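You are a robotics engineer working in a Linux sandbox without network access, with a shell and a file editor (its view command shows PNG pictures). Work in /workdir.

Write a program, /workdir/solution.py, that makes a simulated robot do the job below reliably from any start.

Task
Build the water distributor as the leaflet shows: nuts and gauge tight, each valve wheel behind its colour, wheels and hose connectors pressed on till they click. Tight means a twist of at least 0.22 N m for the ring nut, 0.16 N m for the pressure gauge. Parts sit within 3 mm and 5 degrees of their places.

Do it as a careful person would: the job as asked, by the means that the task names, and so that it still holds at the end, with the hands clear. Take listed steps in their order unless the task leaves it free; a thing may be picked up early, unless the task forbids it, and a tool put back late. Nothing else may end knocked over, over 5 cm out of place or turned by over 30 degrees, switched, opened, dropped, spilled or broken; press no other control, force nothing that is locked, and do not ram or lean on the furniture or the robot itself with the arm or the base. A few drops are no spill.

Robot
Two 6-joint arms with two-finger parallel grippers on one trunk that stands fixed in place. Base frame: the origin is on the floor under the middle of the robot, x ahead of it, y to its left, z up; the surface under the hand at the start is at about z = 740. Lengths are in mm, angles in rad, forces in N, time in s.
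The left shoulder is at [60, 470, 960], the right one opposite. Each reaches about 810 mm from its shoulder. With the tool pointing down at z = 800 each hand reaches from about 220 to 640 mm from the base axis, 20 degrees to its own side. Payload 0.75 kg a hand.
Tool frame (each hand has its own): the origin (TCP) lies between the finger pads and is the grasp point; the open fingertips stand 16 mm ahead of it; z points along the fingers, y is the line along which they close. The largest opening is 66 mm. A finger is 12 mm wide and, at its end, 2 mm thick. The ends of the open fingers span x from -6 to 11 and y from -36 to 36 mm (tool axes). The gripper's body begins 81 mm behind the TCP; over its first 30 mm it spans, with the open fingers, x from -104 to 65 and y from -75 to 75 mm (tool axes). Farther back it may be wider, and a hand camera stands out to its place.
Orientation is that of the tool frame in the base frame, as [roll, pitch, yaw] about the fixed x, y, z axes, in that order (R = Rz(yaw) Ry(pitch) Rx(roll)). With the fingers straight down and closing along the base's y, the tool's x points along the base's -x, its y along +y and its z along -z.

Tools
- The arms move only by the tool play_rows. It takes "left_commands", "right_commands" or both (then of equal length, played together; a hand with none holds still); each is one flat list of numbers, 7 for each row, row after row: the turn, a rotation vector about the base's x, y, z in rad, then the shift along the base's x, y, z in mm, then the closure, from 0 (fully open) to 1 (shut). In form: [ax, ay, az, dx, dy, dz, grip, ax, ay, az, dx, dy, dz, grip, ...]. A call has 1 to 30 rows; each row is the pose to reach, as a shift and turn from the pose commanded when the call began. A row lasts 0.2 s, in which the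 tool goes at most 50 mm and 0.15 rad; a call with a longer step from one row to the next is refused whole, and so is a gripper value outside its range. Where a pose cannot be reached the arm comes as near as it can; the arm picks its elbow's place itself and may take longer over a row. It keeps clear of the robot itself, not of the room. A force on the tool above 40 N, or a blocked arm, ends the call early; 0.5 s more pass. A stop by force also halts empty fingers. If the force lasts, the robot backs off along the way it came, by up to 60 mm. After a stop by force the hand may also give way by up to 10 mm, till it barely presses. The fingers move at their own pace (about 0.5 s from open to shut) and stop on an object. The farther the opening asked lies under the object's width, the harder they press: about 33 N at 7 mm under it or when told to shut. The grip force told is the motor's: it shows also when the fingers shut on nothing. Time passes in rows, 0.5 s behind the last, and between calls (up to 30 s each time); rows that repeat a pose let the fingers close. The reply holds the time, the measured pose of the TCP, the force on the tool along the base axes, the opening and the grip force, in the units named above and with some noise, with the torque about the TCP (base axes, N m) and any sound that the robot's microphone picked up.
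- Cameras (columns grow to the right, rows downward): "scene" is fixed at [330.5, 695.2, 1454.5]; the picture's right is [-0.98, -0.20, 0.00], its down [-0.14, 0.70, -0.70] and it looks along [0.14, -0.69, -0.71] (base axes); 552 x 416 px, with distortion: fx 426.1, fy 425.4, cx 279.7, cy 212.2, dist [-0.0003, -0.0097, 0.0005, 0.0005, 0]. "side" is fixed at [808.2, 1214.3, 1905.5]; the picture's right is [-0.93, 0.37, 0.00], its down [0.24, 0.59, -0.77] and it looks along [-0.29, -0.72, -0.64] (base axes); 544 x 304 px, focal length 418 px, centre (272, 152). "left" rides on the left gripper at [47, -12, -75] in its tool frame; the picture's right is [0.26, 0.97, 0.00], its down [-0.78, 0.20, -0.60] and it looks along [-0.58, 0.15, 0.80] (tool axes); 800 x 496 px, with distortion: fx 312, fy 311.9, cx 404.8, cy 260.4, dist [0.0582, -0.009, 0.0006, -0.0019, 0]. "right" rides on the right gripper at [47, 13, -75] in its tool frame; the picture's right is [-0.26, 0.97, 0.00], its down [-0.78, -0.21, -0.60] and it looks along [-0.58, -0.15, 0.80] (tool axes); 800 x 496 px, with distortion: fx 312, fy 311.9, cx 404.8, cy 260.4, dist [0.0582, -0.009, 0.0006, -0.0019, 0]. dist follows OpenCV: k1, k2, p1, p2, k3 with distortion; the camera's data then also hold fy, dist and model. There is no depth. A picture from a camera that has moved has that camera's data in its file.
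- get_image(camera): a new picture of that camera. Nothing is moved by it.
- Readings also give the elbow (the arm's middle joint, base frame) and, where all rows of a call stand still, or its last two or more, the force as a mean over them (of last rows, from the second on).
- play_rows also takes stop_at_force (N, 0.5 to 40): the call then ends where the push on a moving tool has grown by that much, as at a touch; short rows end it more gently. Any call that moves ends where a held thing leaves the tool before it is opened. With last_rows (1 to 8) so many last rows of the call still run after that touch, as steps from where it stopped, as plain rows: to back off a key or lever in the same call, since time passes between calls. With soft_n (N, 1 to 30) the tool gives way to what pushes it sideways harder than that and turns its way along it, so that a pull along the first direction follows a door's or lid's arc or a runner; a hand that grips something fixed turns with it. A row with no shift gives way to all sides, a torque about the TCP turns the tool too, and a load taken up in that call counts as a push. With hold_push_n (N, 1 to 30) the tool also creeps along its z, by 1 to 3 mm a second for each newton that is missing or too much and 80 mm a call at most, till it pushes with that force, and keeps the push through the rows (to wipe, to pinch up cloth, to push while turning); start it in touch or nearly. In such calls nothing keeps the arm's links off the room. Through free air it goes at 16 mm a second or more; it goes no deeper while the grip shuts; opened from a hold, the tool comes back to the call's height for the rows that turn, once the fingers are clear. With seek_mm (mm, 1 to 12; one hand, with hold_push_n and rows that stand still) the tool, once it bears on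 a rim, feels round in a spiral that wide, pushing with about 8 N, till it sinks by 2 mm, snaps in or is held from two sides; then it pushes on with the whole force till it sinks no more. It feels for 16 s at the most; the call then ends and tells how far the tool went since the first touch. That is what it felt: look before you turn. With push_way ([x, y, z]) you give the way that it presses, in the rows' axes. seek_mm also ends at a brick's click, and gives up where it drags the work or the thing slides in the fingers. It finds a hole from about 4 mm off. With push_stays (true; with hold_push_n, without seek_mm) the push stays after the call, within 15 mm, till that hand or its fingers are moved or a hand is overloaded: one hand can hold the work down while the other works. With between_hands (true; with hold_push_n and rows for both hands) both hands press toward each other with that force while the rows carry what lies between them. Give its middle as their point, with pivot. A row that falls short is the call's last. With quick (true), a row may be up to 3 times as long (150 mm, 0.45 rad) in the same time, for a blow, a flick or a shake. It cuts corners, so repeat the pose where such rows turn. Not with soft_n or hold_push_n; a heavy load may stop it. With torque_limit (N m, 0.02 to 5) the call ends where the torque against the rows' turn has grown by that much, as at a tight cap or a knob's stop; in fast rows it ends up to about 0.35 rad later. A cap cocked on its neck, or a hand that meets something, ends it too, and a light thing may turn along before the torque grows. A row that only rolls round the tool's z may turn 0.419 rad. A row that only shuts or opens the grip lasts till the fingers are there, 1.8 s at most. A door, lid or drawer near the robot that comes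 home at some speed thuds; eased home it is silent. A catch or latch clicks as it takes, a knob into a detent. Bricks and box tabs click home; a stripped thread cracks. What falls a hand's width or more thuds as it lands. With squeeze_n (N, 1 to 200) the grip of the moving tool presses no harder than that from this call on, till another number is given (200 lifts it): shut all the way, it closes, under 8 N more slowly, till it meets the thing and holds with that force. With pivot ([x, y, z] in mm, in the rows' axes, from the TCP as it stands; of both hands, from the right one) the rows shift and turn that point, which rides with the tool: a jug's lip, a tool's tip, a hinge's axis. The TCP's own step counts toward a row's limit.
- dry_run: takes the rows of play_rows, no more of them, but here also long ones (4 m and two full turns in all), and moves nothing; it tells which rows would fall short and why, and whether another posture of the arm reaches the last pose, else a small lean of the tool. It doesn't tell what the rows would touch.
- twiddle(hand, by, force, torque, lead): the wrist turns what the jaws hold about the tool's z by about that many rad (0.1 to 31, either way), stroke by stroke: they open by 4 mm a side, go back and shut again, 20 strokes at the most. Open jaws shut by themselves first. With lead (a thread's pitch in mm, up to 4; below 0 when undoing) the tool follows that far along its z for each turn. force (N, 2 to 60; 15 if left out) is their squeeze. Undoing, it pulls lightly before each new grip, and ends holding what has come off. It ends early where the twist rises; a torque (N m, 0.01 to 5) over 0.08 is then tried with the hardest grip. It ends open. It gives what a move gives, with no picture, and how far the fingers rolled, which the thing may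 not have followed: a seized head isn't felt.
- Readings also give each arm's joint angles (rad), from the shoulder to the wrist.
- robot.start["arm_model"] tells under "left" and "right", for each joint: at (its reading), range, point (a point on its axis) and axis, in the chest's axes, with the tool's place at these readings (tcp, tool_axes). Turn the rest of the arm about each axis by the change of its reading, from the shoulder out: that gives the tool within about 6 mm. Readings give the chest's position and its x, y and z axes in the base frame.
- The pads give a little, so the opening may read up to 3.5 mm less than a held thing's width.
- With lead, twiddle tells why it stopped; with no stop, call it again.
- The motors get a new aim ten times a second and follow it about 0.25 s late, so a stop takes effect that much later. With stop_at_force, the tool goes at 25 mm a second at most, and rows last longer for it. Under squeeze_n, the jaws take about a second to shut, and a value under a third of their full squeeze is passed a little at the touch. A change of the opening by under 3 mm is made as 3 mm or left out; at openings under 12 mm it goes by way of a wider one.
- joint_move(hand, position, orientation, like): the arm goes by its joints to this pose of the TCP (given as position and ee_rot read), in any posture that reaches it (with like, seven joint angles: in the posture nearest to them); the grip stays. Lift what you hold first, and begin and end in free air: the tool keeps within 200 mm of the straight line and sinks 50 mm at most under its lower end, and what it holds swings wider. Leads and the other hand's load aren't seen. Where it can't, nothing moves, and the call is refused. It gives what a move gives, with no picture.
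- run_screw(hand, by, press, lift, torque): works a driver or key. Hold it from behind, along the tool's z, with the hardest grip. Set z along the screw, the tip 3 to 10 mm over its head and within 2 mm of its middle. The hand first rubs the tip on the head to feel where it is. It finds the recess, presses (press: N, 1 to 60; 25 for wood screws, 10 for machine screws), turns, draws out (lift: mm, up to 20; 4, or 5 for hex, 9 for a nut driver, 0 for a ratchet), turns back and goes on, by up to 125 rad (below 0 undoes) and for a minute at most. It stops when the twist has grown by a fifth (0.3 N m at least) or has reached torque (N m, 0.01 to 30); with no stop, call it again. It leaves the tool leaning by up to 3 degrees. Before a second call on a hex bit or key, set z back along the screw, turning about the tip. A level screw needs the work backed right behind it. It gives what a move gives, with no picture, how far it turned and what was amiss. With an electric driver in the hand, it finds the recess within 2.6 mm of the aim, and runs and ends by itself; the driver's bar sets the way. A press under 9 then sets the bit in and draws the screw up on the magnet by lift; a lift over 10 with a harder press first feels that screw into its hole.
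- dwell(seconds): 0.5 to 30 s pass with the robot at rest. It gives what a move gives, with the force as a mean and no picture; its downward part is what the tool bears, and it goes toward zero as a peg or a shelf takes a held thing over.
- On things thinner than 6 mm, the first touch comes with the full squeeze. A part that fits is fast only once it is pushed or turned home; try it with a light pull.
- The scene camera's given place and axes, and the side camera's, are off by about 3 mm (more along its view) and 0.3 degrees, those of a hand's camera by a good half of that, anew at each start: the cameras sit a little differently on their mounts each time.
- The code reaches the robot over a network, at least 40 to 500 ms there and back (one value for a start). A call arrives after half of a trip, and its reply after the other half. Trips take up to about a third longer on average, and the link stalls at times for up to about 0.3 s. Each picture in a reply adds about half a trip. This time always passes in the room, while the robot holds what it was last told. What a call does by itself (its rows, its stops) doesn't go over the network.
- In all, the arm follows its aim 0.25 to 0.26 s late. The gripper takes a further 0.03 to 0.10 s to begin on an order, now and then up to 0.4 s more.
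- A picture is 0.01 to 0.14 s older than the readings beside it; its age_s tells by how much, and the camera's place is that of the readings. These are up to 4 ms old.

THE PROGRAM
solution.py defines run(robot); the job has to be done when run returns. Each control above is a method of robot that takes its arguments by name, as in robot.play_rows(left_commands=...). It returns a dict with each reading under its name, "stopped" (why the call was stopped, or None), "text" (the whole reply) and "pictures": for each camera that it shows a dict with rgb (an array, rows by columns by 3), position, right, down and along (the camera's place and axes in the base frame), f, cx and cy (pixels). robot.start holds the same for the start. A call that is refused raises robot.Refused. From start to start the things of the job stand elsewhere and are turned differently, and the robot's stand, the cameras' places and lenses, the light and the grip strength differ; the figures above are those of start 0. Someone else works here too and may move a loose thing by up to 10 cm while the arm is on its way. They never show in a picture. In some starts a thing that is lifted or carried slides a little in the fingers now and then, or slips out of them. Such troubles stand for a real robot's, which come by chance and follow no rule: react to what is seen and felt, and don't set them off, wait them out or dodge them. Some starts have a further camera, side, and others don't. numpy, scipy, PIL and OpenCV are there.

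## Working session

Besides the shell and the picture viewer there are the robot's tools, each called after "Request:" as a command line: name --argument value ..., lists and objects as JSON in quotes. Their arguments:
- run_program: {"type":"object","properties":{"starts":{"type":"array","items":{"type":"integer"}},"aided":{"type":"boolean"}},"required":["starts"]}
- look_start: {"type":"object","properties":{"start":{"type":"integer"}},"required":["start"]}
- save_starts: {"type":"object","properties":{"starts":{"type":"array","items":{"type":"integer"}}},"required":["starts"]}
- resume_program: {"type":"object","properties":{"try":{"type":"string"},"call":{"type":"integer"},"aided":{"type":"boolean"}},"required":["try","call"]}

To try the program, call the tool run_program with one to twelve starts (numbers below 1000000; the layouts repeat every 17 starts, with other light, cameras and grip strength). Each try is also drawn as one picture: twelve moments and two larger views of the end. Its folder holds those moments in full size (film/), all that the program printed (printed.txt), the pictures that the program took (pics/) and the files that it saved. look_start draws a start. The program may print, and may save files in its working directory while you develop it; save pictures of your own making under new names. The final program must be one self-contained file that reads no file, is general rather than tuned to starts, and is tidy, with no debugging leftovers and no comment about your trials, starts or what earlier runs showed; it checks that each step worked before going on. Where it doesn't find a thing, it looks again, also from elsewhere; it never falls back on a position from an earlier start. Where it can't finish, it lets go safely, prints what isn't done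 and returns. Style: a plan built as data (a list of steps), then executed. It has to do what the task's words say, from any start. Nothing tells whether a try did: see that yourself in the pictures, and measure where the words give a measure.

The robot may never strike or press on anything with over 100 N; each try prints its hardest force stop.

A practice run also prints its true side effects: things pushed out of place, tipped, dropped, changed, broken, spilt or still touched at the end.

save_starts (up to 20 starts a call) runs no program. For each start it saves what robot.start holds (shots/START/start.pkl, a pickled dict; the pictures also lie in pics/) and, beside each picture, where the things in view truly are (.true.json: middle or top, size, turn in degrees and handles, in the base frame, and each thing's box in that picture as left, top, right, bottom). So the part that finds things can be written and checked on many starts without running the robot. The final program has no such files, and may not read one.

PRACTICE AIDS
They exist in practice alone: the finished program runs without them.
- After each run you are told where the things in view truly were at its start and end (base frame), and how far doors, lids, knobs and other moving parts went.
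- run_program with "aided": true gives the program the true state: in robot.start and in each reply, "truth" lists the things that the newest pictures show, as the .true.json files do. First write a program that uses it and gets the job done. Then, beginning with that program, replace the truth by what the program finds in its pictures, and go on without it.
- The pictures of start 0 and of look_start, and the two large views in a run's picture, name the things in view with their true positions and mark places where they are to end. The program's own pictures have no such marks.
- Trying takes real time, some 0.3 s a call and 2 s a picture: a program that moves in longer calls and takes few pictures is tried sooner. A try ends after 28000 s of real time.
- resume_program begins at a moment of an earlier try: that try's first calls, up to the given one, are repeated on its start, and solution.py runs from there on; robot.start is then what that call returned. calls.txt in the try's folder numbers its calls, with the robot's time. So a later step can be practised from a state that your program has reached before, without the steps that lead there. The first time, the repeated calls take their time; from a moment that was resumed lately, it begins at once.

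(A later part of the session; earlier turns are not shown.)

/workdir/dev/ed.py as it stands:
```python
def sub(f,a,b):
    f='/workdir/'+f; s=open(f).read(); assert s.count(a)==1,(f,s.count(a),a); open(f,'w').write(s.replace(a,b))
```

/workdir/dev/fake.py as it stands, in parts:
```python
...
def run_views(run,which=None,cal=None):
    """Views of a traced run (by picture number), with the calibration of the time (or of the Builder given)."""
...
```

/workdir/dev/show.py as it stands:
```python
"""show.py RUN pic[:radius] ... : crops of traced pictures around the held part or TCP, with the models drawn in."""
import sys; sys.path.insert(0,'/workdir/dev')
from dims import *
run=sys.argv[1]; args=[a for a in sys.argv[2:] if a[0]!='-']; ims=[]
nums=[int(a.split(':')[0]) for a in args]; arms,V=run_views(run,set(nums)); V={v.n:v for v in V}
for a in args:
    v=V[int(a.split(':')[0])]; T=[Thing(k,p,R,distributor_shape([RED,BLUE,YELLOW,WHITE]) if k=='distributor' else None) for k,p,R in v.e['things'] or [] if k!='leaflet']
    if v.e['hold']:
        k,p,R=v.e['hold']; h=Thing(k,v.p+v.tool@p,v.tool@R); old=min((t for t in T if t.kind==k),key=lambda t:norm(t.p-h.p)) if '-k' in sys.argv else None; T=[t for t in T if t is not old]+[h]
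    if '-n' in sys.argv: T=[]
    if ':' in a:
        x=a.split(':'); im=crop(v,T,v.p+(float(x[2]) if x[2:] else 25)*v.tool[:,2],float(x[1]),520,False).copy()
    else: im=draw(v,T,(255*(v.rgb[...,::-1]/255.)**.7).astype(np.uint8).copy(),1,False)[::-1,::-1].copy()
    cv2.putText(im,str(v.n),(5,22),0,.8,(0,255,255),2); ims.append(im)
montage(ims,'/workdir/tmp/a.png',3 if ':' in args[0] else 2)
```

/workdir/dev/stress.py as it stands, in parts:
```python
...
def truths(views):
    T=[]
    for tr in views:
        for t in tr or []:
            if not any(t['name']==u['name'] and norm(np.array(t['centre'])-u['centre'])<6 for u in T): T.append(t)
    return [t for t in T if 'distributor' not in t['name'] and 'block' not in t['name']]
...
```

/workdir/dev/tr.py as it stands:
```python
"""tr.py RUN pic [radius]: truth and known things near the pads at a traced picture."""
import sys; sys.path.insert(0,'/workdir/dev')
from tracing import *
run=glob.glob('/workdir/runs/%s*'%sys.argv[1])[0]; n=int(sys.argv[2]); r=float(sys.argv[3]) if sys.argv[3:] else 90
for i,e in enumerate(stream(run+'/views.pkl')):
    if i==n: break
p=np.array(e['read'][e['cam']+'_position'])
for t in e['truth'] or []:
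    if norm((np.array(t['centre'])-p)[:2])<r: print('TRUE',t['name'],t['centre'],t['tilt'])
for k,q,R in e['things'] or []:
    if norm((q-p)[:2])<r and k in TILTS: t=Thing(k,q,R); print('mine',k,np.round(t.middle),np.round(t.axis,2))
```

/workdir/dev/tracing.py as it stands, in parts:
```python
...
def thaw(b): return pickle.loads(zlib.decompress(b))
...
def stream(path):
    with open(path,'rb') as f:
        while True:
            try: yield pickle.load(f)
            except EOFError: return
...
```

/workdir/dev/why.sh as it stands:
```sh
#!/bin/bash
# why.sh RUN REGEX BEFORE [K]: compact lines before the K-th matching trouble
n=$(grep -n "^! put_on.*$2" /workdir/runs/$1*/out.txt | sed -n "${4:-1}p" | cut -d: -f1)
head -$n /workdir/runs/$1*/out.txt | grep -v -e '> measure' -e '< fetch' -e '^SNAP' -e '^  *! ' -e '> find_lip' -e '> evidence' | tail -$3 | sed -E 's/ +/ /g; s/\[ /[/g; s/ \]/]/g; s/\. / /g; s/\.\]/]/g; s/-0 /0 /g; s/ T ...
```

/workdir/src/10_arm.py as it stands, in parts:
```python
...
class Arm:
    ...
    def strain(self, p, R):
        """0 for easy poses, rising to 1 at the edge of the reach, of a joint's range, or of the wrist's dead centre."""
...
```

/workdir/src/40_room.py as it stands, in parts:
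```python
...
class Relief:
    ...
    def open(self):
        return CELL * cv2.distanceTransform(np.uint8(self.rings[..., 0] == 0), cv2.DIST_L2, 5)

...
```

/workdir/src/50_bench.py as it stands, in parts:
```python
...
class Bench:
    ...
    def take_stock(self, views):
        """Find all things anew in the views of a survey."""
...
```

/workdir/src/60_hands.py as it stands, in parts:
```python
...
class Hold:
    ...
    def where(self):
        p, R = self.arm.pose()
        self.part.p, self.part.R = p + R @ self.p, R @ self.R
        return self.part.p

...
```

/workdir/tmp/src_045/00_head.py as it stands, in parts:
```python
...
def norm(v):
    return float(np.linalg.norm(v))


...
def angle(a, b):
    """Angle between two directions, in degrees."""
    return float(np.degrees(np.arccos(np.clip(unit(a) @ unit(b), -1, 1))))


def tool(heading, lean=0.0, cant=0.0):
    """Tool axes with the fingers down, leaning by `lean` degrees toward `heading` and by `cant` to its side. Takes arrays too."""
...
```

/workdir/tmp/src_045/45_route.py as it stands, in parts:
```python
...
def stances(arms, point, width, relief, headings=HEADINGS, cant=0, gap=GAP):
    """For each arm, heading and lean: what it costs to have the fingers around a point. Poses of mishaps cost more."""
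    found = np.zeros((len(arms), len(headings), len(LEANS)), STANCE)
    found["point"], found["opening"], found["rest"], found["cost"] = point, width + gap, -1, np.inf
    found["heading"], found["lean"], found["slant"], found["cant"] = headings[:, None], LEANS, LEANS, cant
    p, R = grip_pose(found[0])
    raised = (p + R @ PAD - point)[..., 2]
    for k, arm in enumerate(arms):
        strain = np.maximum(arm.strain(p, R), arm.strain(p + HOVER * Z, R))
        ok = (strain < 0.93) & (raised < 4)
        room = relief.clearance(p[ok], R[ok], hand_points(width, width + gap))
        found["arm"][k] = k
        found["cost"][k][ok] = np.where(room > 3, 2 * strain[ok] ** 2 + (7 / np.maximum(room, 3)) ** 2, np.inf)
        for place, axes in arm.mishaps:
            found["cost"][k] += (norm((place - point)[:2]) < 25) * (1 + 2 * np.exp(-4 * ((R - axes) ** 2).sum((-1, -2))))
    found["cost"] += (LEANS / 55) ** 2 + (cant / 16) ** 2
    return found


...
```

Request:
run_program --starts '[200,201,202,203,204,205]' --aided true

```text
start 200: the program ran to its end; ended at 2007 s after 914 calls; force stops 0; side effects: none; picture: runs/052_start200/film.png
truly, at the start (base frame, mm): water distributor middle [495.0, 61.0, 767.0], turned -82.0 degrees; valve insert middle [267.0, 269.0, 761.0], turned -81.0 degrees; valve insert middle [344.0, 313.0, 761.0], turned -125.0 degrees; valve insert middle [478.0, 437.0, 761.0], turned -104.0 degrees; valve insert middle [379.0, 239.0, 761.0], turned -4.0 degrees; ring nut middle [336.0, 15.0, 747.0], turned 15.0 degrees; ring nut middle [340.0, -52.0, 747.0], turned -88.0 degrees; ring nut middle [357.0, -117.0, 747.0], turned -117.0 degrees; ring nut middle [345.0, -203.0, 747.0], turned -96.0 degrees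; pressure gauge middle [345.0, 402.0, 755.0], turned -109.0 degrees; red valve wheel middle [580.0, 346.0, 749.0], turned -100.0 degrees; blue valve wheel middle [410.0, 290.0, 749.0], turned -105.0 degrees; yellow valve wheel middle [498.0, 314.0, 749.0], turned -80.0 degrees; white valve wheel middle [449.0, 379.0, 749.0], turned -101.0 degrees; hose connector middle [433.0, -209.0, 762.0], turned -107.0 degrees; hose connector middle [446.0, -304.0, 762.0], turned -87.0 degrees
truly, at the end (base frame, mm): water distributor middle [495.0, 62.0, 767.0], turned -82.0 degrees; valve insert middle [519.0, 132.0, 800.0], turned 83.0 degrees; valve insert middle [548.0, -64.0, 800.0], turned -36.0 degrees; valve insert middle [528.0, 67.0, 800.0], turned 150.0 degrees; valve insert middle [538.0, 2.0, 800.0], turned 131.0 degrees; ring nut middle [519.0, 132.0, 792.0], turned -3.0 degrees; ring nut middle [529.0, 67.0, 792.0], turned 15.0 degrees; ring nut middle [539.0, 2.0, 792.0], turned -78.0 degrees; ring nut middle [548.0, -63.0, 792.0], turned -126.0 degrees; pressure gauge middle [510.0, 198.0, 793.0], turned 111.0 degrees; red valve wheel middle [519.0, 132.0, 820.0], turned -10.0 degrees; blue valve wheel middle [528.0, 67.0, 820.0], turned 165.0 degrees; yellow valve wheel middle [538.0, 2.0, 820.0], turned 9.0 degrees; white valve wheel middle [548.0, -64.0, 820.0], turned 169.0 degrees; hose connector middle [466.0, 124.0, 793.0], turned 28.0 degrees; hose connector middle [475.0, 59.0, 793.0], turned 19.0 degrees
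pressure gauge: the gauge is not where it was
done 17 cpu 77

start 201: the program ran to its end; ended at 1905 s after 863 calls; force stops 0; side effects: none; picture: runs/052_start201/film.png
truly, at the start (base frame, mm): water distributor middle [445.0, -40.0, 767.0], turned -93.0 degrees; valve insert middle [288.0, 305.0, 761.0], turned -157.0 degrees; valve insert middle [588.0, 139.0, 761.0], turned 153.0 degrees; valve insert middle [277.0, 63.0, 761.0], turned 13.0 degrees; valve insert middle [267.0, 0.0, 761.0], turned 44.0 degrees; ring nut middle [284.0, -77.0, 747.0], turned 29.0 degrees; ring nut middle [334.0, -155.0, 747.0], turned -77.0 degrees; ring nut middle [327.0, -225.0, 747.0], turned -90.0 degrees; ring nut middle [329.0, -280.0, 747.0], turned -99.0 degrees; pressure gauge middle [317.0, 227.0, 755.0], turned 155.0 degrees; red valve wheel middle [552.0, 198.0, 749.0], turned -77.0 degrees; blue valve wheel middle [422.0, 203.0, 749.0], turned -104.0 degrees; yellow valve wheel middle [593.0, 77.0, 749.0], turned -85.0 degrees; white valve wheel middle [478.0, 291.0, 749.0], turned -125.0 degrees; hose connector middle [394.0, -260.0, 762.0], turned -84.0 degrees; hose connector middle [362.0, -375.0, 756.0], turned -101.0 degrees
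truly, at the end (base frame, mm): water distributor middle [444.0, -40.0, 767.0], turned -93.0 degrees; valve insert middle [475.0, -107.0, 800.0], turned -23.0 degrees; valve insert middle [472.0, -172.0, 800.0], turned 93.0 degrees; valve insert middle [478.0, -41.0, 800.0], turned -75.0 degrees; valve insert middle [481.0, 25.0, 800.0], turned 163.0 degrees; ring nut middle [481.0, 25.0, 792.0], turned 127.0 degrees; ring nut middle [475.0, -107.0, 792.0], turned 25.0 degrees; ring nut middle [478.0, -41.0, 792.0], turned 73.0 degrees; ring nut middle [472.0, -173.0, 792.0], turned 46.0 degrees; pressure gauge middle [484.0, 91.0, 793.0], turned 140.0 degrees; red valve wheel middle [481.0, 25.0, 820.0], turned -122.0 degrees; blue valve wheel middle [478.0, -41.0, 820.0], turned 166.0 degrees; yellow valve wheel middle [475.0, -107.0, 820.0], turned -71.0 degrees; white valve wheel middle [472.0, -172.0, 820.0], turned -35.0 degrees; hose connector middle [424.0, -38.0, 793.0], turned -158.0 degrees; hose connector middle [418.0, -170.0, 793.0], turned 166.0 degrees
done 17 cpu 70

start 202: the program ran to its end; ended at 2069 s after 1066 calls; force stops 0; side effects: none; picture: runs/052_start202/film.png
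truly, at the start (base frame, mm): water distributor middle [558.0, -13.0, 767.0], turned -92.0 degrees; valve insert middle [341.0, 141.0, 761.0], turned 176.0 degrees; valve insert middle [332.0, 72.0, 761.0], turned 52.0 degrees; valve insert middle [463.0, -2.0, 750.0], turned 64.0 degrees; valve insert middle [301.0, -103.0, 761.0], turned 72.0 degrees; ring nut middle [337.0, -31.0, 747.0], turned -93.0 degrees; ring nut middle [439.0, -40.0, 747.0], turned 108.0 degrees; ring nut middle [426.0, -109.0, 747.0], turned -93.0 degrees; ring nut middle [324.0, -217.0, 747.0], turned -77.0 degrees; pressure gauge middle [344.0, 263.0, 755.0], turned -84.0 degrees; red valve wheel middle [642.0, 350.0, 749.0], turned -92.0 degrees; blue valve wheel middle [439.0, 245.0, 749.0], turned 33.0 degrees; yellow valve wheel middle [561.0, 267.0, 749.0], turned -79.0 degrees; white valve wheel middle [415.0, 331.0, 749.0], turned -57.0 degrees; hose connector middle [475.0, -246.0, 756.0], turned -126.0 degrees; hose connector middle [474.0, -333.0, 762.0], turned -76.0 degrees
truly, at the end (base frame, mm): water distributor middle [525.0, -29.0, 767.0], turned -88.0 degrees; valve insert middle [556.0, 39.0, 800.0], turned 115.0 degrees; valve insert middle [564.0, -159.0, 800.0], turned -13.0 degrees; valve insert middle [561.0, -93.0, 800.0], turned -18.0 degrees; ring nut middle [556.0, 39.0, 792.0], turned 5.0 degrees; ring nut middle [561.0, -93.0, 792.0], turned 175.0 degrees; ring nut middle [559.0, -27.0, 792.0], turned -16.0 degrees; ring nut middle [564.0, -159.0, 792.0], turned -169.0 degrees; pressure gauge middle [553.0, 105.0, 793.0], turned -104.0 degrees; red valve wheel middle [556.0, 39.0, 820.0], turned -167.0 degrees; blue valve wheel middle [558.0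, -27.0, 820.0], turned 107.0 degrees; yellow valve wheel middle [561.0, -93.0, 820.0], turned -138.0 degrees; white valve wheel middle [564.0, -159.0, 820.0], turned 48.0 degrees; hose connector middle [510.0, -161.0, 793.0], turned 177.0 degrees; hose connector middle [505.0, -29.0, 793.0], turned -136.0 degrees; hose connector middle [507.0, -95.0, 793.0], turned -47.0 degrees
ring nut 2: the nut is not where it was
done 17 cpu 91

start 203: the program ran to its end; ended at 1970 s after 1044 calls; force stops 0; side effects: none; picture: runs/052_start203/film.png
truly, at the start (base frame, mm): water distributor middle [544.0, -26.0, 767.0], turned -94.0 degrees; valve insert middle [313.0, 111.0, 761.0], turned -7.0 degrees; valve insert middle [404.0, 273.0, 761.0], turned 84.0 degrees; valve insert middle [435.0, -76.0, 761.0], turned -61.0 degrees; valve insert middle [319.0, -110.0, 761.0], turned -119.0 degrees; ring nut middle [378.0, -22.0, 747.0], turned -71.0 degrees; ring nut middle [370.0, -82.0, 747.0], turned -91.0 degrees; ring nut middle [375.0, -137.0, 747.0], turned -86.0 degrees; ring nut middle [373.0, -218.0, 747.0], turned -60.0 degrees; pressure gauge middle [320.0, 267.0, 755.0], turned -92.0 degrees; red valve wheel middle [473.0, 199.0, 749.0], turned 11.0 degrees; blue valve wheel middle [532.0, 195.0, 749.0], turned -61.0 degrees; yellow valve wheel middle [538.0, 282.0, 749.0], turned -74.0 degrees; white valve wheel middle [457.0, 270.0, 749.0], turned -108.0 degrees; hose connector middle [436.0, -145.0, 762.0], turned -90.0 degrees; hose connector middle [466.0, -249.0, 762.0], turned -113.0 degrees
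truly, at the end (base frame, mm): water distributor middle [500.0, -26.0, 767.0], turned -93.0 degrees; valve insert middle [527.0, -159.0, 800.0], turned -67.0 degrees; valve insert middle [537.0, 39.0, 800.0], turned 9.0 degrees; valve insert middle [530.0, -93.0, 800.0], turned -92.0 degrees; valve insert middle [534.0, -27.0, 800.0], turned -179.0 degrees; ring nut middle [527.0, -159.0, 792.0], turned -132.0 degrees; ring nut middle [538.0, 39.0, 792.0], turned -76.0 degrees; ring nut middle [534.0, -27.0, 792.0], turned -119.0 degrees; ring nut middle [531.0, -93.0, 792.0], turned -85.0 degrees; pressure gauge middle [541.0, 105.0, 793.0], turned -107.0 degrees; red valve wheel middle [537.0, 39.0, 820.0], turned -49.0 degrees; blue valve wheel middle [534.0, -27.0, 820.0], turned -16.0 degrees; yellow valve wheel middle [530.0, -93.0, 820.0], turned -29.0 degrees; white valve wheel middle [527.0, -159.0, 820.0], turned -77.0 degrees; hose connector middle [484.0, 42.0, 793.0], turned 45.0 degrees; hose connector middle [480.0, -24.0, 793.0], turned -169.0 degrees
ring nut 1: the nut is not where it was
done 17 cpu 87

start 204: the program ran to its end; ended at 2112 s after 1013 calls; force stops 0; side effects: none; picture: runs/052_start204/film.png
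truly, at the start (base frame, mm): water distributor middle [451.0, -60.0, 767.0], turned -86.0 degrees; valve insert middle [288.0, 175.0, 761.0], turned 114.0 degrees; valve insert middle [309.0, 373.0, 761.0], turned 42.0 degrees; valve insert middle [269.0, -16.0, 761.0], turned -71.0 degrees; valve insert middle [261.0, 66.0, 750.0], turned 99.0 degrees; ring nut middle [289.0, -73.0, 747.0], turned -86.0 degrees; ring nut middle [300.0, -139.0, 747.0], turned -100.0 degrees; ring nut middle [330.0, -222.0, 747.0], turned -74.0 degrees; ring nut middle [314.0, -288.0, 747.0], turned -89.0 degrees; pressure gauge middle [344.0, 281.0, 755.0], turned -106.0 degrees; red valve wheel middle [513.0, 277.0, 749.0], turned -178.0 degrees; blue valve wheel middle [403.0, 194.0, 749.0], turned -94.0 degrees; yellow valve wheel middle [524.0, 188.0, 749.0], turned -70.0 degrees; white valve wheel middle [458.0, 164.0, 749.0], turned -83.0 degrees; hose connector middle [377.0, -307.0, 762.0], turned -96.0 degrees; hose connector middle [383.0, -371.0, 756.0], turned 41.0 degrees
truly, at the end (base frame, mm): water distributor middle [451.0, -61.0, 767.0], turned -86.0 degrees; valve insert middle [489.0, -124.0, 800.0], turned 99.0 degrees; valve insert middle [480.0, 7.0, 800.0], turned -169.0 degrees; valve insert middle [484.0, -58.0, 800.0], turned -130.0 degrees; valve insert middle [493.0, -190.0, 800.0], turned -112.0 degrees; ring nut middle [480.0, 8.0, 792.0], turned 19.0 degrees; ring nut middle [489.0, -124.0, 792.0], turned -2.0 degrees; ring nut middle [485.0, -58.0, 792.0], turned -108.0 degrees; ring nut middle [493.0, -190.0, 792.0], turned -20.0 degrees; pressure gauge middle [476.0, 74.0, 793.0], turned -136.0 degrees; red valve wheel middle [480.0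, 7.0, 820.0], turned 108.0 degrees; blue valve wheel middle [484.0, -58.0, 820.0], turned -49.0 degrees; yellow valve wheel middle [489.0, -124.0, 820.0], turned -24.0 degrees; white valve wheel middle [493.0, -190.0, 820.0], turned -27.0 degrees; hose connector middle [426.0, 4.0, 793.0], turned 39.0 degrees; hose connector middle [435.0, -127.0, 793.0], turned -179.0 degrees
insert 3: the hand met something on its way down
hose connector 1: the connector is not where it was
done 17 cpu 97

start 205: the program ran to its end; ended at 2038 s after 1038 calls; force stops 0; side effects: none; picture: runs/052_start205/film.png
truly, at the start (base frame, mm): water distributor middle [553.0, -1.0, 767.0], turned -91.0 degrees; valve insert middle [389.0, 292.0, 761.0], turned -126.0 degrees; valve insert middle [648.0, 304.0, 761.0], turned -132.0 degrees; valve insert middle [309.0, 113.0, 761.0], turned -175.0 degrees; valve insert middle [318.0, -149.0, 761.0], turned 5.0 degrees; ring nut middle [376.0, -32.0, 747.0], turned 12.0 degrees; ring nut middle [442.0, -8.0, 747.0], turned -70.0 degrees; ring nut middle [433.0, -88.0, 747.0], turned -90.0 degrees; ring nut middle [432.0, -156.0, 747.0], turned -78.0 degrees; pressure gauge middle [404.0, 354.0, 755.0], turned -95.0 degrees; red valve wheel middle [588.0, 270.0, 749.0], turned -61.0 degrees; blue valve wheel middle [447.0, 242.0, 749.0], turned -102.0 degrees; yellow valve wheel middle [525.0, 236.0, 749.0], turned 123.0 degrees; white valve wheel middle [507.0, 321.0, 749.0], turned -68.0 degrees; hose connector middle [590.0, -250.0, 762.0], turned -72.0 degrees; hose connector middle [393.0, -299.0, 762.0], turned -76.0 degrees
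truly, at the end (base frame, mm): water distributor middle [527.0, 31.0, 767.0], turned -92.0 degrees; valve insert middle [557.0, -102.0, 800.0], turned -96.0 degrees; valve insert middle [561.0, 31.0, 800.0], turned 168.0 degrees; valve insert middle [563.0, 97.0, 800.0], turned 124.0 degrees; valve insert middle [559.0, -36.0, 800.0], turned -70.0 degrees; ring nut middle [563.0, 97.0, 792.0], turned 111.0 degrees; ring nut middle [561.0, 31.0, 792.0], turned -90.0 degrees; ring nut middle [559.0, -35.0, 792.0], turned -27.0 degrees; ring nut middle [557.0, -101.0, 792.0], turned 6.0 degrees; pressure gauge middle [565.0, 163.0, 793.0], turned -135.0 degrees; red valve wheel middle [563.0, 97.0, 820.0], turned -1.0 degrees; blue valve wheel middle [561.0, 31.0, 820.0], turned 167.0 degrees; yellow valve wheel middle [559.0, -36.0, 820.0], turned 167.0 degrees; white valve wheel middle [557.0, -102.0, 820.0], turned 62.0 degrees; hose connector middle [507.0, 32.0, 793.0], turned -87.0 degrees; hose connector middle [505.0, -34.0, 793.0], turned -136.0 degrees
insert 1: the nut is not where it was
done 17 cpu 88
```

```bash
cd /workdir; dev/why.sh 052_start204 'met something' 14 1; for r in 200 202 203 204 205; do dev/why.sh 052_start$r 'not where' 6 1 | grep -e pick -e pic; done
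```

```text
  284 R3 [291.8 174.8 811.6] h45.2 l32.1 F [-1 0 1] w28.0 
  286 R10 [296.2 179.6 766.2] h45.5 l31.4 F [-2 -6 3] w28.0 
  288 R2 [299 181.7 772] h44.8 l32.3 F [2 10 -4] w28.0 
  289 R2 [297.5 180.7 767.7] h45.0 l32.0 F [3 8 -4] w28.0 
  290 R3 [296.4 179.6 767.2] h44.8 l31.5 F [-1 -1 -2] w0.0 
  292 R3 [297 180.9 769.6] h44.8 l31.9 F [3 9 -3] w28.0 
  294 R7 [297 181.5 814.1] h44.8 l31.7 F [0 0 -4] w28.0 
  296 R3 [297.5 183.8 820.3] h45.1 l32.6 F [4 14 -2] w66.0 
  297 R4 [292.5 173.2 810.6] h45.0 l31.9 F [5 16 -3] w66.0 
  pic 38 right 
 summit pick [0 5.4 8.6] m0.21 bg0.10
  299 R3 [291.2 172.2 810.3] h44.9 l31.9 F [1 -3 -2] w28.0 
  302 R13 [308.4 210.4 889.5] h45.5 l40.4 F [-2 -8 3] w28.0 
! put_on the hand met something on its way down
  pic 54 left 
 summit pick [0 -3.1 -9.1] m0.07 bg0.02
 summit pick [0 -2.5 -9.4] m0.06 bg0.02
  pic 53 right 
 summit pick [0 6.8 -5.4] m0.02 bg0.01
 summit pick [0 -1 -10] m0.02 bg0.01
  pic 50 left 
 summit pick [0 -5.9 -9.3] m0.09 bg0.04
 summit pick [0 3.4 -9.4] m0.08 bg0.04
 > pick connector[375.4 -311.3 740] t0 <R [375 -311 759] h105 l16 s16 sw0 r-1 c0.3/0.3>
  pic 107 right 
 summit pick [0 9.7 -3.1] m0.02 bg0.01
 summit pick [0 9.4 10] m0.02 bg0.01
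 > pick nut[440.3 -5.7 739.7] t0 <R [440 -6 750] h45 l16 s16 sw0 r-1 c0.3/0.3>
  pic 30 right 
 summit pick [0 5.5 -7.3] m0.05 bg0.03
 summit pick [0 8 -2.5] m0.05 bg0.03
```

```bash
cd /workdir && dev/why.sh 052_start204 'met something' 22 1 | head -9; python3 dev/tr.py 052_start204 37 120;  python3 dev/tr.py 052_start204 38 120; python3 dev/show.py 052_start204 37:60:50 38:60:50; grep -A12 -m1 'put_on the hand met' runs/052_start204/out.txt | cut -c1-150
```

```text
  274 R10 [289.7 172 767.7] h45.1 l32.0 F [1 2 2] w27.6 
  275 R3 [288.9 169.2 762.6] h44.9 l31.2 F [-3 -9 2] w0.0 
  277 R3 [289 170.1 763.2] h44.9 l31.4 F [1 2 0] w28.0 
  279 R7 [289.3 170.2 808.1] h45.0 l31.2 F [0 0 -4] w28.0 
  281 R3 [288.8 171.6 811.1] h45.1 l31.4 F [3 8 -4] w66.0 
  282 R3 [290.9 174.1 811.9] h45.3 l32.1 F [-3 -13 1] w66.0 
  pic 37 right 
 summit pick [0 7.5 8.5] m0.24 bg0.09
  284 R3 [291.8 174.8 811.6] h45.2 l32.1 F [-1 0 1] w28.0 
TRUE valve insert [302.0, 189.0, 761.0] 0
TRUE valve insert [261.0, 66.0, 750.0] 104
TRUE blue valve wheel [403.0, 194.0, 749.0] 0
mine insert [263.  65. 750.] [-0.96 -0.03 -0.26]
mine insert [290. 172. 761.] [-0. -0.  1.]
TRUE valve insert [308.0, 198.0, 761.0] 0
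TRUE valve insert [261.0, 66.0, 750.0] 104
TRUE blue valve wheel [403.0, 194.0, 749.0] 0
mine insert [263.  65. 750.] [-0.96 -0.03 -0.26]
mine insert [298. 181. 761.] [-0. -0.  1.]
! put_on the hand met something on its way down
> recover insert 3
 . 303 R2 [309.  211.8 897.3] h45.5 l41.1 F [0. 2. 1.] T [ 0.09 -0.01  0.  ] w28.0 
 . 305 R3 [309.3 211.3 897. ] h45.4 l41.0 F [ 0.  1. -0.] T [0.06 0.   0.05] w42.0 
 > survey
  . 306 L3 [266.6 419.9 951.2] h-0.1 l0.1 F [ 3. -2.  1.] T [ 0.   -0.05 -0.07] w65.6 
  . 312 R29 [ 268.2 -419.4  952.3] h0.1 l-0.1 F [4. 2. 1.] T [-0.04 -0.02 -0.04] w42.0 
  . 315 L10 [214.7 290.9 921. ] h-9.9 l14.9 F [ 2. -0.  3.] T [ 0.06  0.07 -0.04] w65.6 
  . pic 39 left 
  . 319 L14 [466.3 227.8 941.5] h-30.3 l35.0 F [-6.  2. -0.] T [0.07 0.07 0.01] w65.6 
  . pic 40 left 
  . 322 L9 [447.1 188.9 951.3] h-49.9 l35.0 F [-4.  3.  0.] T [0.04 0.08 0.03] w65.6 
  . pic 41 left 
```

View /workdir/tmp/a.png

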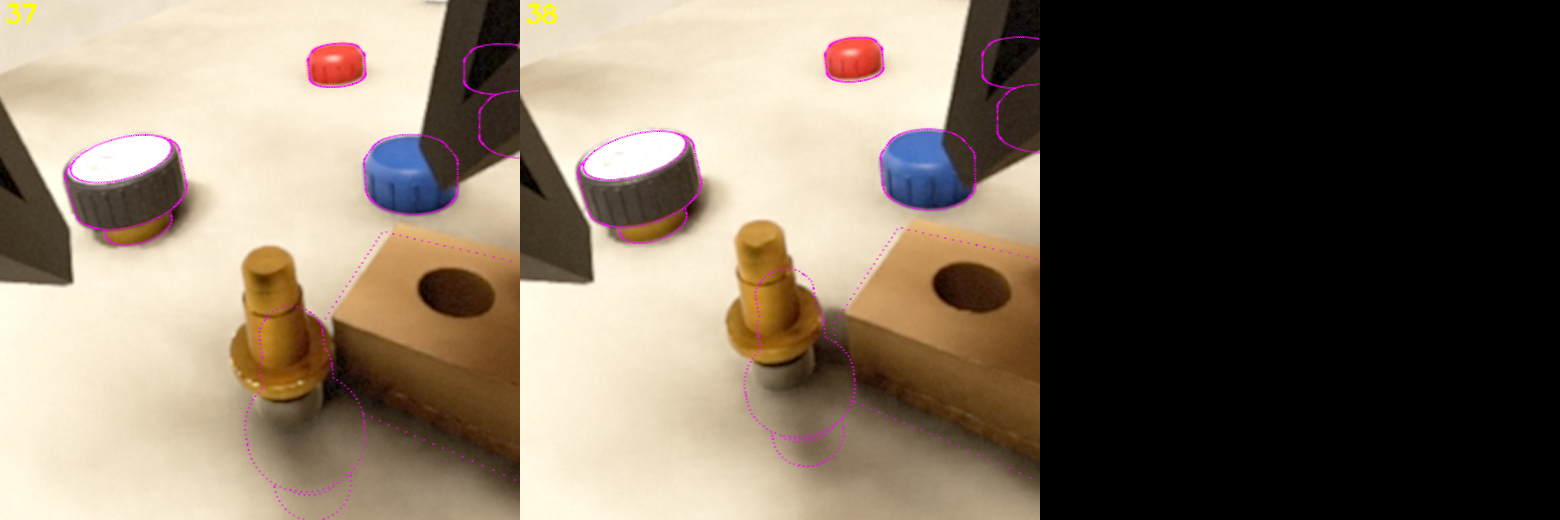

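```bash
cd /workdir && dev/why.sh 052_start204 'met something' 30 1 | head -9; python3 dev/tr.py 052_start204 36 60; grep -A1 '\. 302 R13' runs/052_start204/out.txt | cut -c1-250; grep -m3 -e '> pick' -e '< carry' <(sed -n '/put_on the hand met/,$p' runs/052_start204/out.txt)| cut -c1-150
```

```text
 seated TRUE [485.0, -58.0, 800.0] tilt 0 (off [-0.7 4.5 0])
> put_on insert 3
 > fetch (insert[283.2 65.3 755.3] t105 insert[291.4 173.5 740] t0) [447]
 > pick insert[291.4 173.5 740] t0 <R [291 173 769] h45 l32 s32 sw0 r-1 c5.0/5.0>
  269 R17 [290.7 175 812] h44.9 l32.1 F [-2 -8 2] w65.6 
  pic 36 right 
 summit pick [0 -1.3 -1.2] m0.49 bg0.10
  271 R3 [290.7 175 812.1] h44.9 l32.1 F [-3 -10 1] w27.6 
  274 R10 [289.7 172 767.7] h45.1 l32.0 F [1 2 2] w27.6 
TRUE valve insert [288.0, 175.0, 761.0] 0
mine insert [291. 173. 761.] [-0. -0.  1.]
   . 302 R13 [308.4 210.4 889.5] h45.5 l40.4 F [-2. -8.  3.] T [-0.05  0.05 -0.07] w28.0 
  ! pick the hand met something on its way down
  > pick insert[311.4 196.4 740.2] t0 <R [311. 196. 769.] h90 l44 s44 sw0 r-1 c3.4/3.4>
  < carry <R [ 491. -128.  808.] h90 l44 s44 sw0 r-1 c0.8/0.8>
  > pick insert[283.2  65.  755.5] t105 <R [279.  65. 754.] h0 l4 s-101 sw0 r-1 c0.7/0.7>
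```

```bash
cd /workdir && cat > dev/jumps.py <<'EOF'
import sys,re; sys.path.insert(0,'/workdir/dev')
from lib import *
rows=[]
for f in sorted(sum([glob.glob('/workdir/runs/%s*/out.txt'%r) for r in sys.argv[1:]],[])):
    last={}
    for l in open(f):
        m=re.match(r'\s*\. (\d+) ([LR])(\d+) \[([^\]]*)\] h(\S+) l(\S+) F \[([^\]]*)\].* w(\S+)',l)
        if not m:
            if 'seat[' in l: last={}
            continue
        s=m[2]; p=np.array(m[4].split(),float); h,le,w=float(m[5]),float(m[6]),float(m[8])
        if m[3]=='3' and s in last and abs(w-last[s][1])>5 and max(w,last[s][1])>60:
            R=tool(h,le); wr=p-209*R[:,2]-[60,470*(1 if s=='L' else -1),960]; rows.append((606-norm(wr),norm(p-last[s][0]),(p-last[s][0])[2],f.split('/')[-2],m[1]))
        last[s]=(p,w)
A=np.array([r[:3] for r in rows])
for lo,hi in ((0,20),(20,30),(30,40),(40,55),(55,80),(80,120),(120,400)):
    k=(A[:,0]>=lo)&(A[:,0]<hi)
    if k.any(): print(lo,hi,k.sum(),np.percentile(A[k,1],[50,80,95,100]).round(1))
print([(round(r[0]),round(r[1],1),r[3],r[4]) for r in rows if r[1]>2.5][:20])
EOF
python3 dev/jumps.py 048 050 052; grep -E '^ *\. (27[45]|28[12]) ' runs/052_start204/out.txt | cut -c1-200
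```

```text
   . 274 R10 [289.7 172.  767.7] h45.1 l32.0 F [1. 2. 2.] T [-0.09  0.05  0.  ] w27.6 
   . 275 R3 [288.9 169.2 762.6] h44.9 l31.2 F [-3. -9.  2.] T [ 0.01  0.03 -0.03] w0.0 
   . 281 R3 [288.8 171.6 811.1] h45.1 l31.4 F [ 3.  8. -4.] T [-0.06  0.   -0.06] w66.0 
   . 282 R3 [290.9 174.1 811.9] h45.3 l32.1 F [ -3. -13.   1.] T [ 0.05 -0.02 -0.02] w66.0 Traceback (most recent call last):
  File "/workdir/dev/jumps.py", line 11, in <module>
    s=m[2]; p=np.array(m[4].split(),float); h,le,w=float(m[5]),float(m[6]),float(m[8])
                                                                           ~~~~~^^^^^^
ValueError: could not convert string to float: 'ould'
```

```bash
cd /workdir && sed -i 's/\.\* w(\\S+)/.*? w([\\d.]+)/' dev/jumps.py && python3 dev/jumps.py 048 050 052
```

```text
0 20 4 [1.3 3.5 5.9 6.6]
20 30 10 [1.9 3.4 4.2 4.6]
30 40 10 [0.8 1.2 1.3 1.3]
40 55 22 [0.7 1.2 1.6 2.2]
55 80 86 [0.8 1.6 2.5 5.3]
80 120 87 [0.7 1.3 2.3 4.3]
120 400 236 [0.7 1.3 2.3 3.6]
[(144, 3.6, '048_start109', '1739'), (62, 3.4, '048_start112', '198'), (243, 2.9, '048_start12', '359'), (102, 4.3, '048_start15', '2064'), (88, 2.8, '050_start122', '492'), (21, 4.6, '050_start128', '2811'), (123, 2.7, '050_start128', '3030'), (66, 3.0, '052_start202', '234'), (89, 3.8, '052_start202', '1745'), (101, 3.9, '052_start202', '1901'), (65, 2.5, '052_start203', '179'), (246, 2.6, '052_start203', '283'), (71, 5.3, '052_start203', '1218'), (78, 2.8, '052_start203', '1662'), (158, 3.6, '052_start203', '1744'), (177, 2.6, '052_start203', '1928'), (21, 3.3, '052_start204', '281'), (9, 6.6, '052_start204', '296'), (28, 3.7, '052_start204', '462'), (24, 3.3, '052_start204', '2045')]
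```

```bash
cd /workdir && python3 - <<'EOF'
import sys; sys.path.insert(0,'dev')
from ed import sub
sub('src/45_route.py','np.where(room > 3, 2 * strain[ok] ** 2 + (7','np.where(room > 3, 2 * strain[ok] ** 2 + 6 * strain[ok] ** 6 + (7')
EOF
cat > dev/bench.py <<'EOF'
"""bench.py RUN[:g,g..] ..: take_stock on each later survey of traced runs against the truth."""
import sys; sys.path.insert(0,'/workdir/dev')
import lib
from stress import *
from fake import run_views
def groups_of(run):
    E=[(e['why'][0],e['read']['clock'],e['cam'],e['truth']) for e in stream(f'/workdir/runs/{run}/views.pkl')]; G=[]
    for i,e in enumerate(E):
        if e[0]=='survey':
            if not i or E[i-1][0]!='survey' or (e[2]=='left' and E[i-1][2]=='right'): G.append([])
            G[-1].append(i)
    return E,G
def case(run,k,EG=None,n=1):
    E,G=EG or groups_of(run); g=sum(G[k:k+n],[]); t=E[g[-1]][1]
    B=thaw(min((s for s in stream(f'/workdir/runs/{run}/snaps.pkl') if s[0]>=t),key=lambda s:s[0])[2])
    for p in B.loose+list(B.seated.values()): p.solids=SHAPES[p.kind]
    return B,run_views(run,set(g),cal=B)[1],truths([E[i][3] for i in g])
def judge(B,T):
    mine=B.loose+list(B.seated.values()); used=set(); out=[]
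    for t in T:
        c=[(norm(np.array(t['centre'])-p.middle),i) for i,p in enumerate(mine) if p.kind.split()[0] in t['name']]
        d,i=min(c,default=(99,0)); tag='%s%s t%s'%(t['name'].split()[0 if 'wheel' in t['name'] else -1],np.array(t['centre'],int),t['tilt'])
        if d>14: out.append('MISS '+tag)
        else:
            used.add(i)
            if abs(angle(mine[i].axis,Z)-t['tilt'])>9: out.append('TILT %s as %.0f'%(tag,angle(mine[i].axis,Z)))
    for k,n in STOCK.items():
        c=sum(p.kind==k for p in mine)
        if c!=n: out.append('%s:%d'%(k,c))
    return out
if __name__=='__main__':
    for a in sys.argv[1:]:
        run=a.split(':')[0]; EG=groups_of(run)
        for k in ([int(x) for x in a.split(':')[1].split(',')] if ':' in a else range(1,len(EG[1]))):
            B,V,T=case(run,k,EG); t=time.time(); B.take_stock(V); print(run,k,'%.0fs'%(time.time()-t),len(T),'; '.join(judge(B,T)),flush=True)
EOF
(python3 dev/bench.py 050_start122:1,2,3,4,8,12,16 > tmp/b1.txt &  python3 dev/bench.py 050_start124:1,2,3,5,7 050_start128:1,2,3,4 > tmp/b2.txt; wait); cat tmp/b1.txt tmp/b2.txt
```

```text
050_start122 1 9s 15 MISS insert[ 540 -136  751] t104; TILT nut[346 -91 751] t166 as 0; TILT yellow[403 313 749] t180 as 0; insert:3
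050_start122 2 8s 15 MISS insert[ 540 -136  751] t104; TILT nut[346 -91 751] t166 as 0; TILT yellow[403 313 749] t180 as 0; insert:3; connector:3
050_start122 3 9s 15 MISS insert[ 540 -136  751] t104; TILT nut[346 -91 751] t167 as 0; TILT yellow[403 313 749] t180 as 0; insert:3
050_start122 4 9s 15 MISS insert[ 540 -136  751] t104; TILT nut[346 -91 751] t167 as 0; TILT yellow[403 313 749] t180 as 0; insert:3; connector:3
050_start122 8 9s 0 insert:3
050_start122 12 9s 0 insert:3; connector:3
050_start124 1 8s 15 TILT insert[294 223 761] t38 as 0; MISS nut[381 -31 755] t180; nut:3
050_start124 2 8s 15 TILT insert[294 223 761] t38 as 0; MISS nut[381 -31 755] t180; nut:3
050_start124 3 7s 15 TILT insert[294 -13 751] t104 as 0; MISS nut[381 -31 755] t180; nut:3
050_start124 5 7s 15 MISS nut[381 -31 755] t180; nut:3
050_start124 7 7s 15 MISS nut[382 -31 755] t180; nut:3
050_start128 1 7s 0 
050_start128 2 7s 0 
050_start128 3 7s 0 
050_start128 4 7s 0 Traceback (most recent call last):
  File "/workdir/dev/bench.py", line 35, in <module>
    B,V,T=case(run,k,EG); t=time.time(); B.take_stock(V); print(run,k,'%.0fs'%(time.time()-t),len(T),'; '.join(judge(B,T)),flush=True)
          ~~~~^^^^^^^^^^
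  File "/workdir/dev/bench.py", line 14, in case
    E,G=EG or groups_of(run); g=sum(G[k:k+n],[]); t=E[g[-1]][1]
                                                      ~^^^^
IndexError: list index out of range
```

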